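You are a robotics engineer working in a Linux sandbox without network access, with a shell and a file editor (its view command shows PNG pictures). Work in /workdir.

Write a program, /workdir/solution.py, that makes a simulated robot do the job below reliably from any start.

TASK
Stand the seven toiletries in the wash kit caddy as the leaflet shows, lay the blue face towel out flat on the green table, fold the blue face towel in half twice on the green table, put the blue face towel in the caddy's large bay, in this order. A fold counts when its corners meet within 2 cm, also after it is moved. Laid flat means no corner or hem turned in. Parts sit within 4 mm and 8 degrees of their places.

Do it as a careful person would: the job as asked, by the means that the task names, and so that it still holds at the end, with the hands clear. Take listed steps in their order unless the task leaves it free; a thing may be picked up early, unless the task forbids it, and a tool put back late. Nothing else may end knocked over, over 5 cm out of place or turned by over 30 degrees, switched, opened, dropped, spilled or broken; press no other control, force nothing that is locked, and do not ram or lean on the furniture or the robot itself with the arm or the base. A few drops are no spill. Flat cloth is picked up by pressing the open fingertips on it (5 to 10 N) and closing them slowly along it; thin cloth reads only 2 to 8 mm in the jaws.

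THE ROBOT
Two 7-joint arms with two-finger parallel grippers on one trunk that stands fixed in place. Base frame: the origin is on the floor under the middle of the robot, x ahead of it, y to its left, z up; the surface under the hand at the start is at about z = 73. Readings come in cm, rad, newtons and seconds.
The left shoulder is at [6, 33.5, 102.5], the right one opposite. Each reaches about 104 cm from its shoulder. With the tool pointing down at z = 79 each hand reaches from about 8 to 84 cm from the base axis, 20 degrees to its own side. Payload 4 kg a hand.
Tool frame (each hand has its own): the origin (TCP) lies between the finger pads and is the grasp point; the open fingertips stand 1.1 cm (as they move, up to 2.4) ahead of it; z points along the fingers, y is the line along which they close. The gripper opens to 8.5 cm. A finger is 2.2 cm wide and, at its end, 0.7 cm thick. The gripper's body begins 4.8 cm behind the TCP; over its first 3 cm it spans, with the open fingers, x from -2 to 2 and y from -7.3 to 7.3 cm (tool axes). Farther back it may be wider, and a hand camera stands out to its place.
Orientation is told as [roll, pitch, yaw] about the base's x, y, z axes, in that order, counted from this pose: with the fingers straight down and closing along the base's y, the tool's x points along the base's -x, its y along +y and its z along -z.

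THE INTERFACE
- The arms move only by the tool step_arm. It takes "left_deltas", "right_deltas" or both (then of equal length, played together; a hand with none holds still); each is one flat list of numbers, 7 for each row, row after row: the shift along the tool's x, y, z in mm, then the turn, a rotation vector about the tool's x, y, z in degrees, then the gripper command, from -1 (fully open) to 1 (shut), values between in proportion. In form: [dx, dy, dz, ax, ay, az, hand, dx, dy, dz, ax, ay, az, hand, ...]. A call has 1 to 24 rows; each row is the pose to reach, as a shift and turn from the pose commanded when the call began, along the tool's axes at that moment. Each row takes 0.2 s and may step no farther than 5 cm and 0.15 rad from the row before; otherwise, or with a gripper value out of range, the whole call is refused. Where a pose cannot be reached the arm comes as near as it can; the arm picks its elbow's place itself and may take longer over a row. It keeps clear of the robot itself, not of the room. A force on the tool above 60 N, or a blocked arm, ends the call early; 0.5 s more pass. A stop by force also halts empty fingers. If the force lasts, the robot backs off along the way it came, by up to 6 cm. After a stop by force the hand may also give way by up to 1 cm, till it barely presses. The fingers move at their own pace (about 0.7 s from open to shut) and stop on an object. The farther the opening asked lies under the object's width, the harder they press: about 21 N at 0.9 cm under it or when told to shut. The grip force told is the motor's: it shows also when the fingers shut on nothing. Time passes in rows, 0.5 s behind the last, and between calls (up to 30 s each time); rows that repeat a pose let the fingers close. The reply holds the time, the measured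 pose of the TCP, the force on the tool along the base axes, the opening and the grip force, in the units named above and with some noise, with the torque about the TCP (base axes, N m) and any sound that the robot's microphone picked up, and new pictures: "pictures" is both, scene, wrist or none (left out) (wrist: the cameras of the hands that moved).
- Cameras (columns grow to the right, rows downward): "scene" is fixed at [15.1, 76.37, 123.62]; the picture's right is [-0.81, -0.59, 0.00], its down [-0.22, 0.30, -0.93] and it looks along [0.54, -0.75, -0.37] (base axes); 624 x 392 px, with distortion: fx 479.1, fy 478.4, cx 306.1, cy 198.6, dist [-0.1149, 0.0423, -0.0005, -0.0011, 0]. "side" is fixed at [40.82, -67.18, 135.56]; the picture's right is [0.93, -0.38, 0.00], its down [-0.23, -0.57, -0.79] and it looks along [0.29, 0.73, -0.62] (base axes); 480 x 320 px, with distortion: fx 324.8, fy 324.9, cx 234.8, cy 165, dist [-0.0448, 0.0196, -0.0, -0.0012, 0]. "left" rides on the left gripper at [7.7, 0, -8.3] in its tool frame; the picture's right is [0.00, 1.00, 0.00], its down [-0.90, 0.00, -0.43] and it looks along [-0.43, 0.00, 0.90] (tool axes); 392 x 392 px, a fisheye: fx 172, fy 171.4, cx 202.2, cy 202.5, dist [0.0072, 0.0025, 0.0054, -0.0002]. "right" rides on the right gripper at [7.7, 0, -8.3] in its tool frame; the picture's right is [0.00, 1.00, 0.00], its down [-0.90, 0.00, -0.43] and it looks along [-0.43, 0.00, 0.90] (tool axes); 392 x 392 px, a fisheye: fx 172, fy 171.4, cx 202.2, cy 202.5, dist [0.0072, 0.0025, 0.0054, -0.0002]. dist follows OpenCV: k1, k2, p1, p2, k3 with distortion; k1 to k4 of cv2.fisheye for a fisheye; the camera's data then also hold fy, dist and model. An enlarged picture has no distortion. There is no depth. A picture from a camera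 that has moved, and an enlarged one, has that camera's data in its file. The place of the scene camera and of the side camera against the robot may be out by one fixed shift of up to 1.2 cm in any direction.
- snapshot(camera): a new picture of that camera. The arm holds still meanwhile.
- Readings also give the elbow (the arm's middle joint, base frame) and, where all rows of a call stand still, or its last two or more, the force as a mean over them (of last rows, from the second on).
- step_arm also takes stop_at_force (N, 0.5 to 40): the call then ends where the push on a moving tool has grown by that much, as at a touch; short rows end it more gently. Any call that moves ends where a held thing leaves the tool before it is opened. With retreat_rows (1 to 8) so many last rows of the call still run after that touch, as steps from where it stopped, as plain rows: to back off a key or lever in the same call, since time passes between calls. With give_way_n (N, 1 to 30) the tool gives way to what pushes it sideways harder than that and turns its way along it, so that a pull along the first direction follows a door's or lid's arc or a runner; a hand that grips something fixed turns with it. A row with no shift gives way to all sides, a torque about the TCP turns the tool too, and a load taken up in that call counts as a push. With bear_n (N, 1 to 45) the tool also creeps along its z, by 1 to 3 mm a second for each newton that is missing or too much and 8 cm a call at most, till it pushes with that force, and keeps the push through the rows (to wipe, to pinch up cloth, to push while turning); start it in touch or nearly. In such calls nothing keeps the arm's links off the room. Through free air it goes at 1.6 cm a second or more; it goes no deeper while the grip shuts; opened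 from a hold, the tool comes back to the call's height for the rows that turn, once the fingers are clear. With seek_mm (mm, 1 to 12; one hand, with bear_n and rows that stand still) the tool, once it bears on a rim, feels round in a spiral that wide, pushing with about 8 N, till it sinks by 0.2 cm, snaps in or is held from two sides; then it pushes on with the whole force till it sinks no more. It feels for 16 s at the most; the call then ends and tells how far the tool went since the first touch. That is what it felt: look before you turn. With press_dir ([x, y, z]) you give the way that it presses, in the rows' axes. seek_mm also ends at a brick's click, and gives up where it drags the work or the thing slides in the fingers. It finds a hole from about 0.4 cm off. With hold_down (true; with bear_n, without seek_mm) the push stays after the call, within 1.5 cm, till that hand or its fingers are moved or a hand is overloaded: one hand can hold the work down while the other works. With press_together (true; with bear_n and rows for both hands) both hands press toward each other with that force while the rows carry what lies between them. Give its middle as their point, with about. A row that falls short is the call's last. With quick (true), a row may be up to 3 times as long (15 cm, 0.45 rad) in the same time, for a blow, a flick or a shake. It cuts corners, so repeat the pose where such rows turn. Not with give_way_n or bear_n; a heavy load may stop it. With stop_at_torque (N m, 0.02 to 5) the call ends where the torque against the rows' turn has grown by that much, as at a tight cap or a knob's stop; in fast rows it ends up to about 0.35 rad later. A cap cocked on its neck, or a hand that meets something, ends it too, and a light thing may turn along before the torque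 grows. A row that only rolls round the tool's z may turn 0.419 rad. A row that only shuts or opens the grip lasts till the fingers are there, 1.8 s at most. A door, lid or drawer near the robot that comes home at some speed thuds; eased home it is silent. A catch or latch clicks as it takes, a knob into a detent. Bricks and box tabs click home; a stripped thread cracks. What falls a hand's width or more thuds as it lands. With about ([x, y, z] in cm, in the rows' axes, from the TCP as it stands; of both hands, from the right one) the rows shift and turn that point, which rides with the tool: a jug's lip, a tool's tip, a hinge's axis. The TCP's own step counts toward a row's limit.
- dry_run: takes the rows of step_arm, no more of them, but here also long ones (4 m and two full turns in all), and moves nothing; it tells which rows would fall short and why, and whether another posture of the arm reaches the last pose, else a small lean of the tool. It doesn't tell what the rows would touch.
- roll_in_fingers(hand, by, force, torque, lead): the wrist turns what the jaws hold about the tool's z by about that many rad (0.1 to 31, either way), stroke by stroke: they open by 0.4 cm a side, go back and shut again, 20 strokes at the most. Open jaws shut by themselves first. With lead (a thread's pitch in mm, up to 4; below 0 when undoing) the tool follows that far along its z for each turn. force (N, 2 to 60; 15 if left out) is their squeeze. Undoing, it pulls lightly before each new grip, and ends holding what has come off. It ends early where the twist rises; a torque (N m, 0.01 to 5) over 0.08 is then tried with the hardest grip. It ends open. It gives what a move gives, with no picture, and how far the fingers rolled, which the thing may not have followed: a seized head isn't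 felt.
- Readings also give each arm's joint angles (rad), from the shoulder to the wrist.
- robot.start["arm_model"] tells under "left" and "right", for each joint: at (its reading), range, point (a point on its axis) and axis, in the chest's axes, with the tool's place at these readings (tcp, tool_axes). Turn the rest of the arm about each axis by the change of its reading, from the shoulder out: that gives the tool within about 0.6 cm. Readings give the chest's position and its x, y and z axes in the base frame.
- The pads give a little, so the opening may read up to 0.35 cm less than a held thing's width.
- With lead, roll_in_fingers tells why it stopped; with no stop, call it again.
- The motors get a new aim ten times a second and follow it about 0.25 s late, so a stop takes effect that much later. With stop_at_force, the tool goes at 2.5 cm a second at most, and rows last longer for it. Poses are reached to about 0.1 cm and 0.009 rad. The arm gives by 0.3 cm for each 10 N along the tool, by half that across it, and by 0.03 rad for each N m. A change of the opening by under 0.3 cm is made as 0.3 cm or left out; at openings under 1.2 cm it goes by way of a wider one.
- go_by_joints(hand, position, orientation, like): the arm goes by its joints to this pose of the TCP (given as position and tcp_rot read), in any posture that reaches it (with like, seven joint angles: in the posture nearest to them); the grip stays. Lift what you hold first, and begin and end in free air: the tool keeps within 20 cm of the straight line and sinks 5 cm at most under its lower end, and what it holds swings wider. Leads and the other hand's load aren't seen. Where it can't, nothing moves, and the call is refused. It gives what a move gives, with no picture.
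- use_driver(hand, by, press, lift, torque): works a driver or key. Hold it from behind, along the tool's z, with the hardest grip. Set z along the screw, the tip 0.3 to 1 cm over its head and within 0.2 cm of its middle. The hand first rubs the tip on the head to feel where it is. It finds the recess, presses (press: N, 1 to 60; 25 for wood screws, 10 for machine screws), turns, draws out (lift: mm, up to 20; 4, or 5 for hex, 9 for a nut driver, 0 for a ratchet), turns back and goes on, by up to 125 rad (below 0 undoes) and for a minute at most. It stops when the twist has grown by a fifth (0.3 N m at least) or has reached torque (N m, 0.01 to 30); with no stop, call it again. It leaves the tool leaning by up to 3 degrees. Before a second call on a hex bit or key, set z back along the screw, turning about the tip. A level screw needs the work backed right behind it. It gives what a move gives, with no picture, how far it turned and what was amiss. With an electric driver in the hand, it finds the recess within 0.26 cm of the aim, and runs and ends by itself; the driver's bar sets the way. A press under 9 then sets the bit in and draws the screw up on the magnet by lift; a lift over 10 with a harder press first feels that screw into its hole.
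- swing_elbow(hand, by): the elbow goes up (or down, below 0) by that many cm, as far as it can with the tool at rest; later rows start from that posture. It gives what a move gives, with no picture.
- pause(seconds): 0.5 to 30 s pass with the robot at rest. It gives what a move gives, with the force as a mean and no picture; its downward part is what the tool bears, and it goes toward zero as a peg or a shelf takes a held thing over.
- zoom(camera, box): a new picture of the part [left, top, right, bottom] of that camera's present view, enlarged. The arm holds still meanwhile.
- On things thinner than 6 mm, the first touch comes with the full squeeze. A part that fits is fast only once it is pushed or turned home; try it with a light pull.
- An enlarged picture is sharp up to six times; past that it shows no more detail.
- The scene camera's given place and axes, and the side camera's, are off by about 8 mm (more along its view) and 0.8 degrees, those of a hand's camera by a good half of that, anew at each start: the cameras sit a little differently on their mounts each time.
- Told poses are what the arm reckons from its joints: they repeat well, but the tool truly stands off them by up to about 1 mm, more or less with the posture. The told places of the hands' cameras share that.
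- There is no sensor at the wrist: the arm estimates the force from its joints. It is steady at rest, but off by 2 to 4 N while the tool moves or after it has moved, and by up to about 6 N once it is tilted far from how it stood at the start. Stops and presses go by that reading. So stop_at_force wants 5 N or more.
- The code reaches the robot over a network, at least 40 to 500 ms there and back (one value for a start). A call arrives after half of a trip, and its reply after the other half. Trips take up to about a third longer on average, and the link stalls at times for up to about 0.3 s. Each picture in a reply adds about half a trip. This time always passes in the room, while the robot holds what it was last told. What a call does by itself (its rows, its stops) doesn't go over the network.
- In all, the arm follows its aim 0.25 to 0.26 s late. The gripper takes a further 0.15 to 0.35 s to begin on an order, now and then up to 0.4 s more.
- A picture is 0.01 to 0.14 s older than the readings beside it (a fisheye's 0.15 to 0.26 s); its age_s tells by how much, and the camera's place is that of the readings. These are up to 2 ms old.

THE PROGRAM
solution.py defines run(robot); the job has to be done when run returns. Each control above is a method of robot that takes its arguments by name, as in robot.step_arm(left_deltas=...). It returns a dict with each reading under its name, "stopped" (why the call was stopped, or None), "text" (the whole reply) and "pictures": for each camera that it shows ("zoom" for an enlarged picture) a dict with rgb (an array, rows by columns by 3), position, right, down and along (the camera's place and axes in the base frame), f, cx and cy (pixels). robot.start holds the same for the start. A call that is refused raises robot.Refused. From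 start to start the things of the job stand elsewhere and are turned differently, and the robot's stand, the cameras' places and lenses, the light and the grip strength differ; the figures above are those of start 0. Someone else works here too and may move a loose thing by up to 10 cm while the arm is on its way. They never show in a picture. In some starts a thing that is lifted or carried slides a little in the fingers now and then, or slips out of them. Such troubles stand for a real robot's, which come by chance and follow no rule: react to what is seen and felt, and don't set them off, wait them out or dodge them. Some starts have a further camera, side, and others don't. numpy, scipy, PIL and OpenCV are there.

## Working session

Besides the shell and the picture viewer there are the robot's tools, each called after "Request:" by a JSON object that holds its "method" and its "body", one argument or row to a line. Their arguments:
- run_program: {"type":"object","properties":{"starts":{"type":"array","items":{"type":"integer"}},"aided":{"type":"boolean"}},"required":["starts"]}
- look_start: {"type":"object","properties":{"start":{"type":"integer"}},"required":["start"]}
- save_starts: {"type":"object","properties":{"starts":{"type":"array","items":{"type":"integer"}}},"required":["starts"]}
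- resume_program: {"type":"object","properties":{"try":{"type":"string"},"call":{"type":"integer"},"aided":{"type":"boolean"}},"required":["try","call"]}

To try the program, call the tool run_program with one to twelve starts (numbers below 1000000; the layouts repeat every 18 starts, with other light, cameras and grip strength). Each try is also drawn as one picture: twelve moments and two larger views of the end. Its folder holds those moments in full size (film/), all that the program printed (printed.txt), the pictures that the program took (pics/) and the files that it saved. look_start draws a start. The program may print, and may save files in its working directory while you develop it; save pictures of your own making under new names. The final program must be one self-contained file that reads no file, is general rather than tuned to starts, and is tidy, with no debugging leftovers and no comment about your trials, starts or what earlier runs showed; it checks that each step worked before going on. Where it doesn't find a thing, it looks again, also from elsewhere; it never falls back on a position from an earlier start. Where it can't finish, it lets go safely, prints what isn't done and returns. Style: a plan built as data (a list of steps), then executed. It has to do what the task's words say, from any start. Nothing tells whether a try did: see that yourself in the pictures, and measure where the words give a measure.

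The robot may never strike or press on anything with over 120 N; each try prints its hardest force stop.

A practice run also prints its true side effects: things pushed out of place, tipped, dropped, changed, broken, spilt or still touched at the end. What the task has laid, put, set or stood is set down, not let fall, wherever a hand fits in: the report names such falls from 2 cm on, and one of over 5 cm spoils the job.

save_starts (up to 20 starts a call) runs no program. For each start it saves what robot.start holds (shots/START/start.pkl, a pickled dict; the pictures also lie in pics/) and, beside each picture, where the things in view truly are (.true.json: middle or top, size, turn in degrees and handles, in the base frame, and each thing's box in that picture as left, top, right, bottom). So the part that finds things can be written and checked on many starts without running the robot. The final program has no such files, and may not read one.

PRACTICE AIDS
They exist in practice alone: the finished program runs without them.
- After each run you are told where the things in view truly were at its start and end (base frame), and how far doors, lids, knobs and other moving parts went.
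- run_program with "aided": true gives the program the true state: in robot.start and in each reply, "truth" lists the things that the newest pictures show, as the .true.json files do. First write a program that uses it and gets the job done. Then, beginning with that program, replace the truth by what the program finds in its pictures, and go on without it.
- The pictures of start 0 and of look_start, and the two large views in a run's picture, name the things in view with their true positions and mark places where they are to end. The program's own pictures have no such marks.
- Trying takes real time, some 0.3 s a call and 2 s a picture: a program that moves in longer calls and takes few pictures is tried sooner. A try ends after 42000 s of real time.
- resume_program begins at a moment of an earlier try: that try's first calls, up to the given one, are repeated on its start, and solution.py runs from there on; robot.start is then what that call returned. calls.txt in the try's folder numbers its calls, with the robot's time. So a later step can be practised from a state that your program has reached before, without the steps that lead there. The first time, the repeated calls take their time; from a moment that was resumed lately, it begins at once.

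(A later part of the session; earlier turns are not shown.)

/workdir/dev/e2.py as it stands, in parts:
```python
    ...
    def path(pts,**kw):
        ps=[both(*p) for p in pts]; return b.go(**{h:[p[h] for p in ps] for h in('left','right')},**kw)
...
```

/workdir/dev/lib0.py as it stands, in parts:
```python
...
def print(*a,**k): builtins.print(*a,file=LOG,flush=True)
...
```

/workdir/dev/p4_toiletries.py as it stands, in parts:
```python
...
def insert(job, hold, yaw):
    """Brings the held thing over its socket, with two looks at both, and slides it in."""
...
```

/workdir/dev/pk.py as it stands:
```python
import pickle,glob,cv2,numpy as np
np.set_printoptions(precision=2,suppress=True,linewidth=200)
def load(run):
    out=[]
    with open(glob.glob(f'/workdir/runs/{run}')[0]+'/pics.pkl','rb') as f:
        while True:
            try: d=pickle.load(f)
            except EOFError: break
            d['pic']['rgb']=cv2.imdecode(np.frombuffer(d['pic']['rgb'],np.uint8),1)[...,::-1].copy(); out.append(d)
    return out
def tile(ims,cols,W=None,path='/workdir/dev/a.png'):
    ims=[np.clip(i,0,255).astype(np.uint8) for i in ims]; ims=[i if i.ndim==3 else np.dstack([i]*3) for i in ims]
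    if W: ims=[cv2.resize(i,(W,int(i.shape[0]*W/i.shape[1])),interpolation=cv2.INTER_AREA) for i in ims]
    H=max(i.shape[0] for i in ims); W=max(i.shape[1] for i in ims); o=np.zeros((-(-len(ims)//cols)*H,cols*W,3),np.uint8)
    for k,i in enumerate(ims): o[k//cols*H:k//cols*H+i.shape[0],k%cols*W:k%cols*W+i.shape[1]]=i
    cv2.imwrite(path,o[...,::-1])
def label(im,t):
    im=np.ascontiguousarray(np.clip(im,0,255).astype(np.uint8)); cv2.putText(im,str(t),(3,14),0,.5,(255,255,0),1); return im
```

```bash
cd /workdir && grep -n -e PRINT -e LYING runs/026_start345/log.txt | cut -c1-200; grep -c . runs/026_start345/log.txt; for s in 347 313 317 335 322 327 301 304 348 349 350; do grep -h PRINT runs/026_start$s/log.txt | grep -v -e 'all steps' -e 'flat: the check' | sed "s/^PRINT/$s/"; done
```

```text
74:PRINT stand the shampoo bottle in the caddy: the shampoo bottle slipped out of the fingers
101:LYING shampoo bottle err [-0.03  0.07  0.  ] at [ 60.2 -47.1  74.4] yaw 175 {'yaw': 85.0, 'tilt': 90}
107:PRINT stand the shampoo bottle in the caddy: the fingers did not get round the shampoo bottle
120:LYING shampoo bottle err [0.01 0.04 0.  ] at [ 60.2 -47.1  74.4] yaw 175 {'yaw': 85.0, 'tilt': 90}
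128:PRINT stand the shampoo bottle in the caddy: the fingers did not get round the shampoo bottle
143:LYING shampoo bottle err [0.03 0.03 0.  ] at [ 60.2 -47.1  74.4] yaw 175 {'yaw': 85.0, 'tilt': 90}
149:PRINT stand the shampoo bottle in the caddy: the fingers did not get round the shampoo bottle
399:LYING shampoo bottle err [0.   0.03 0.  ] at [ 60.2 -47.1  74.4] yaw 175 {'yaw': 85.0, 'tilt': 90}
407:PRINT stand the shampoo bottle in the caddy: the fingers did not get round the shampoo bottle
422:LYING shampoo bottle err [0.01 0.05 0.  ] at [ 60.2 -47.1  74.4] yaw 175 {'yaw': 85.0, 'tilt': 90}
428:PRINT stand the shampoo bottle in the caddy: the fingers did not get round the shampoo bottle
442:LYING shampoo bottle err [0.02 0.05 0.  ] at [ 60.2 -47.1  74.4] yaw 175 {'yaw': 85.0, 'tilt': 90}
450:PRINT stand the shampoo bottle in the caddy: the fingers did not get round the shampoo bottle
466:LYING shampoo bottle err [0.03 0.03 0.  ] at [ 60.2 -47.1  74.4] yaw 175 {'yaw': 85.0, 'tilt': 90}
472:PRINT stand the shampoo bottle in the caddy: the fingers did not get round the shampoo bottle
755:PRINT not done: stand the shampoo bottle in the caddy
756
327 stand the shampoo bottle in the caddy: the shampoo bottle slipped out of the fingers
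327 stand the shampoo bottle in the caddy: the shampoo bottle slipped out of the fingers
327 stand the shampoo bottle in the caddy: the shampoo bottle slipped out of the fingers
327 stand the soap box in the caddy: the soap box slipped out of the fingers
301 put the towel in the large bay: the towel lies too near the caddy
304 stand the soap box in the caddy: the soap box slipped out of the fingers
```

```bash
cd /workdir; sed -n '101,107p;120,128p;143,149p' runs/026_start345/log.txt | cut -c1-230; grep -n "did not get round" dev/p4_toiletries.py; python3 - <<'E'
import sys; sys.path.insert(0,'dev')
from pk import *
P=load('026_start345'); Q=[p for p in P if 90<p['n']<190 and p['kind']=='zoom']
print([(p['n'],p['by'][:20]) for p in Q])
tile([label(p['pic']['rgb'],p['n']) for p in Q[2:8]],3,380)
E
```

```text
LYING shampoo bottle err [-0.03  0.07  0.  ] at [ 60.2 -47.1  74.4] yaw 175 {'yaw': 85.0, 'tilt': 90}
low 1.3121340466756923 [ 57.77 -46.82  76.1   -0.08  -0.96  -3.23] [ 59.77 -46.99  80.2   -0.05  -0.61  -6.37]
across 3.4846184305061696 [ 60.17 -47.03  75.66   0.     0.    -3.23]
#102 196s step go<move_to_bay<set_upright<attempt<execute R[ 60.19 -46.95  87.64][  0   0 175] F[-1  1 -1] w4.64 g0 q[-0.2  0.7  0.1  1.3 -0.1  1.1  0.2]
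#103 197s step move_to_bay<set_upright<attempt<execute R[ 60.21 -47.1   81.65][  0   0 175] F[ 0  0 -1] w4.64 g0 q[-0.2  0.8  0.1  1.4 -0.1  0.9  0.2]
#104 201s step take<move_to_bay<set_upright<attempt<execute R[ 60.13 -47.06  76.33][  0   0 175] F[-1  1  0] w4.64 g0 q[-0.2  0.9  0.1  1.4 -0.1  0.8  0.2] STOP stopped in row 12 (right hand): the force on the tool changed by as m
PRINT stand the shampoo bottle in the caddy: the fingers did not get round the shampoo bottle
LYING shampoo bottle err [0.01 0.04 0.  ] at [ 60.2 -47.1  74.4] yaw 175 {'yaw': 85.0, 'tilt': 90}
low 1.326632427999594 [ 57.81 -46.85  76.1   -0.08  -0.96  -3.23] [ 59.81 -47.03  80.2   -0.05  -0.61  -6.37]
across 3.508267000491922 [ 60.21 -47.06  75.66   0.     0.    -6.37]
#119 222s step rise<go<move_to_bay<set_upright<attempt<execute R[ 60.08 -45.72  94.98][  0   0 -90] F[-1 -1 -2] w4.64 g0 q[-0.4  0.7 -0.4  1.2  0.2  1.3  1.6]
#120 235s go_b swing<go<move_to_bay<set_upright<attempt<execute R[ 60.23 -47.08  94.94][ 0  0 -5] F[-1  0 -1] w4.64 g0 q[ 0.1  0.7  0.7  1.2 -0.5  1.3 -2.6]
#121 236s step go<move_to_bay<set_upright<attempt<execute R[ 60.18 -47.08  87.63][ 0  0 -5] F[ 0 -1 -1] w4.64 g0 q[ 0.1  0.8  0.7  1.4 -0.5  1.2 -2.6]
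#122 238s step move_to_bay<set_upright<attempt<execute R[ 60.18 -47.09  81.69][ 0  0 -5] F[-1  0  0] w4.64 g0 q[ 0.1  0.9  0.6  1.4 -0.5  1.  -2.6]
#123 241s step take<move_to_bay<set_upright<attempt<execute R[ 60.24 -47.07  76.33][ 0  0 -5] F[0 1 2] w4.64 g0 q[ 0.1  1.   0.6  1.4 -0.6  0.9 -2.5] STOP stopped in row 13 (right hand): the force on the tool changed by as much as
PRINT stand the shampoo bottle in the caddy: the fingers did not get round the shampoo bottle
LYING shampoo bottle err [0.03 0.03 0.  ] at [ 60.2 -47.1  74.4] yaw 175 {'yaw': 85.0, 'tilt': 90}
low 1.3238868722910944 [ 57.84 -46.85  76.1   -0.09  -0.96  -3.23] [ 59.83 -47.03  80.2   -0.06  -0.61  -6.37]
across 3.5099535896440517 [ 60.23 -47.07  75.66   0.     0.    -3.23]
#140 275s step go<move_to_bay<set_upright<attempt<execute R[ 60.22 -47.05  87.64][  0   0 175] F[-1  0 -1] w4.64 g0 q[-0.2  0.7  0.1  1.3 -0.1  1.1  0.2]
#141 276s step move_to_bay<set_upright<attempt<execute R[ 60.28 -47.08  81.65][  0   0 175] F[-1  0  0] w4.64 g0 q[-0.2  0.8  0.1  1.4 -0.1  0.9  0.2]
#142 280s step take<move_to_bay<set_upright<attempt<execute R[ 60.19 -47.11  76.36][  0   0 175] F[-1  1  1] w4.64 g0 q[-0.2  0.9  0.1  1.4 -0.1  0.8  0.2] STOP stopped in row 12 (right hand): the force on the tool changed by as m
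PRINT stand the shampoo bottle in the caddy: the fingers did not get round the shampoo bottle
328:        raise Trouble(f"the fingers did not get round the {thing.name}")
[(91, '_note<views_round<lo'), (94, '_note<views_round<lo'), (97, '_note<views_round<lo'), (101, '_note<views_round<lo'), (108, '_note<views_round<lo'), (111, '_note<views_round<lo'), (114, '_note<views_round<lo'), (118, '_note<views_round<lo'), (129, '_note<views_round<lo'), (132, '_note<views_round<lo'), (135, '_note<views_round<lo'), (139, '_note<views_round<lo'), (146, '_note<look_down_on<l'), (151, '_note<look_down_on<p'), (154, '_note<pick<attempt<e'), (160, '_note<picture<study<'), (164, '_note<picture<insert'), (167, '_note<picture<insert'), (177, '_note<look_down_on<i'), (180, '_note<look_down_on<l'), (183, '_note<pick<attempt<e'), (187, '_note<picture<study<')]
```

View /workdir/dev/a.png

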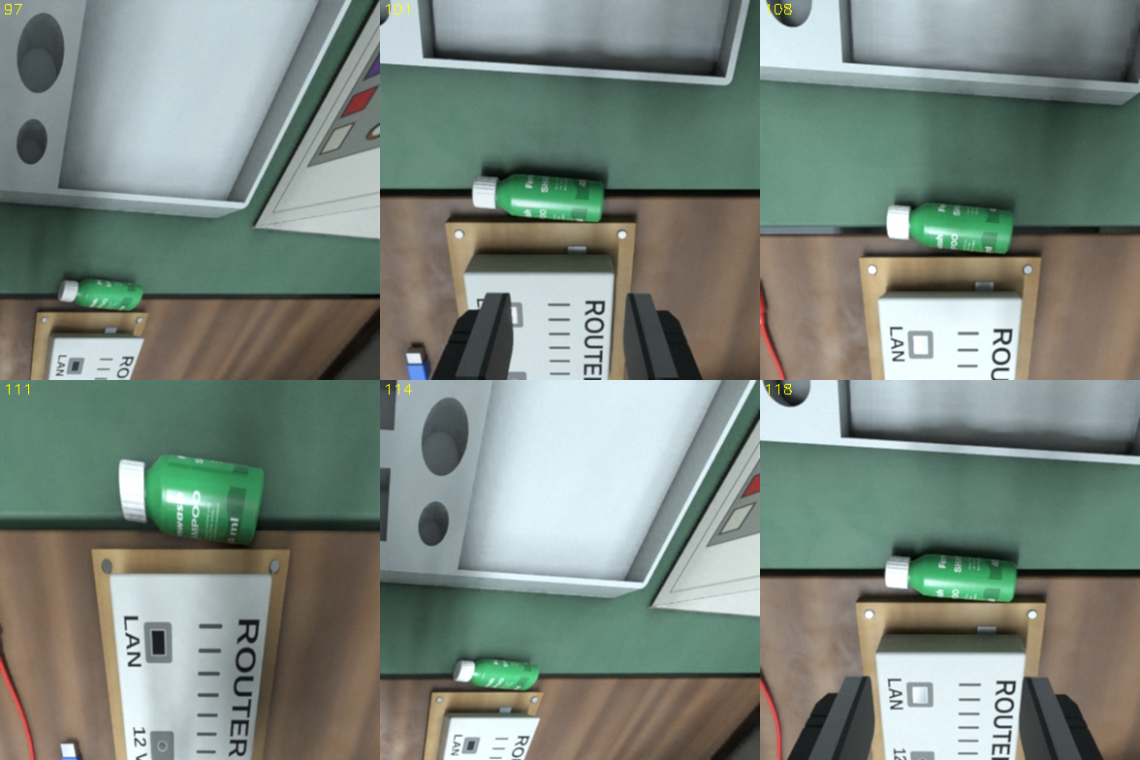

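```bash
cd /workdir && ls && ls dev | head -100 && cmp solution.py dev/final_023.py && echo same
```

```text
__pycache__
dev
pics
runs
shots
solution.py
start0
a.png
cv.py
dbg.py
e1.py
e10.py
e11.py
e12.py
e13.py
e14.py
e2.py
e3.py
e4.py
e5.py
e6.py
e7.py
e8.py
e9.py
err007.pkl
final.sh
final_022.py
final_023.py
lg.sh
lib0.py
lint.py
m0.png
m022.py
m023.py
m025.py
m1.png
mk.sh
mm.py
mont.py
off.py
old_p3_v14.txt
old_p3_v17.txt
old_p4_v14.txt
old_p4_v15.txt
old_p4_v16.txt
old_p4_v17.txt
old_p5_v15.txt
old_p5_v16.txt
p1_core.py
p2_edges.py
p3_things.py
p4_toiletries.py
p5_towel.py
p6_plan.py
pk.py
pv.py
rp.py
rs.sh
st2.py
st3.py
stages.py
summ.py
t1.py
t10.py
t11.py
t12.py
t13.py
t14.py
t15.py
t16.py
t17.py
t18.py
t19.py
t2.py
t20.py
t21.py
t22.py
t23.py
t24.py
t25.py
t26.py
t27.py
t28.py
t29.py
t3.py
t30.py
t31.py
t32.py
t33.py
t34.py
t35.py
t36.py
t37.py
t38.py
t4.py
t5.py
t6.py
t7.py
t8.py
t9.py
tc.py
td.py
tf.py
th.py
th2.py
ts.py
tv.py
same
```

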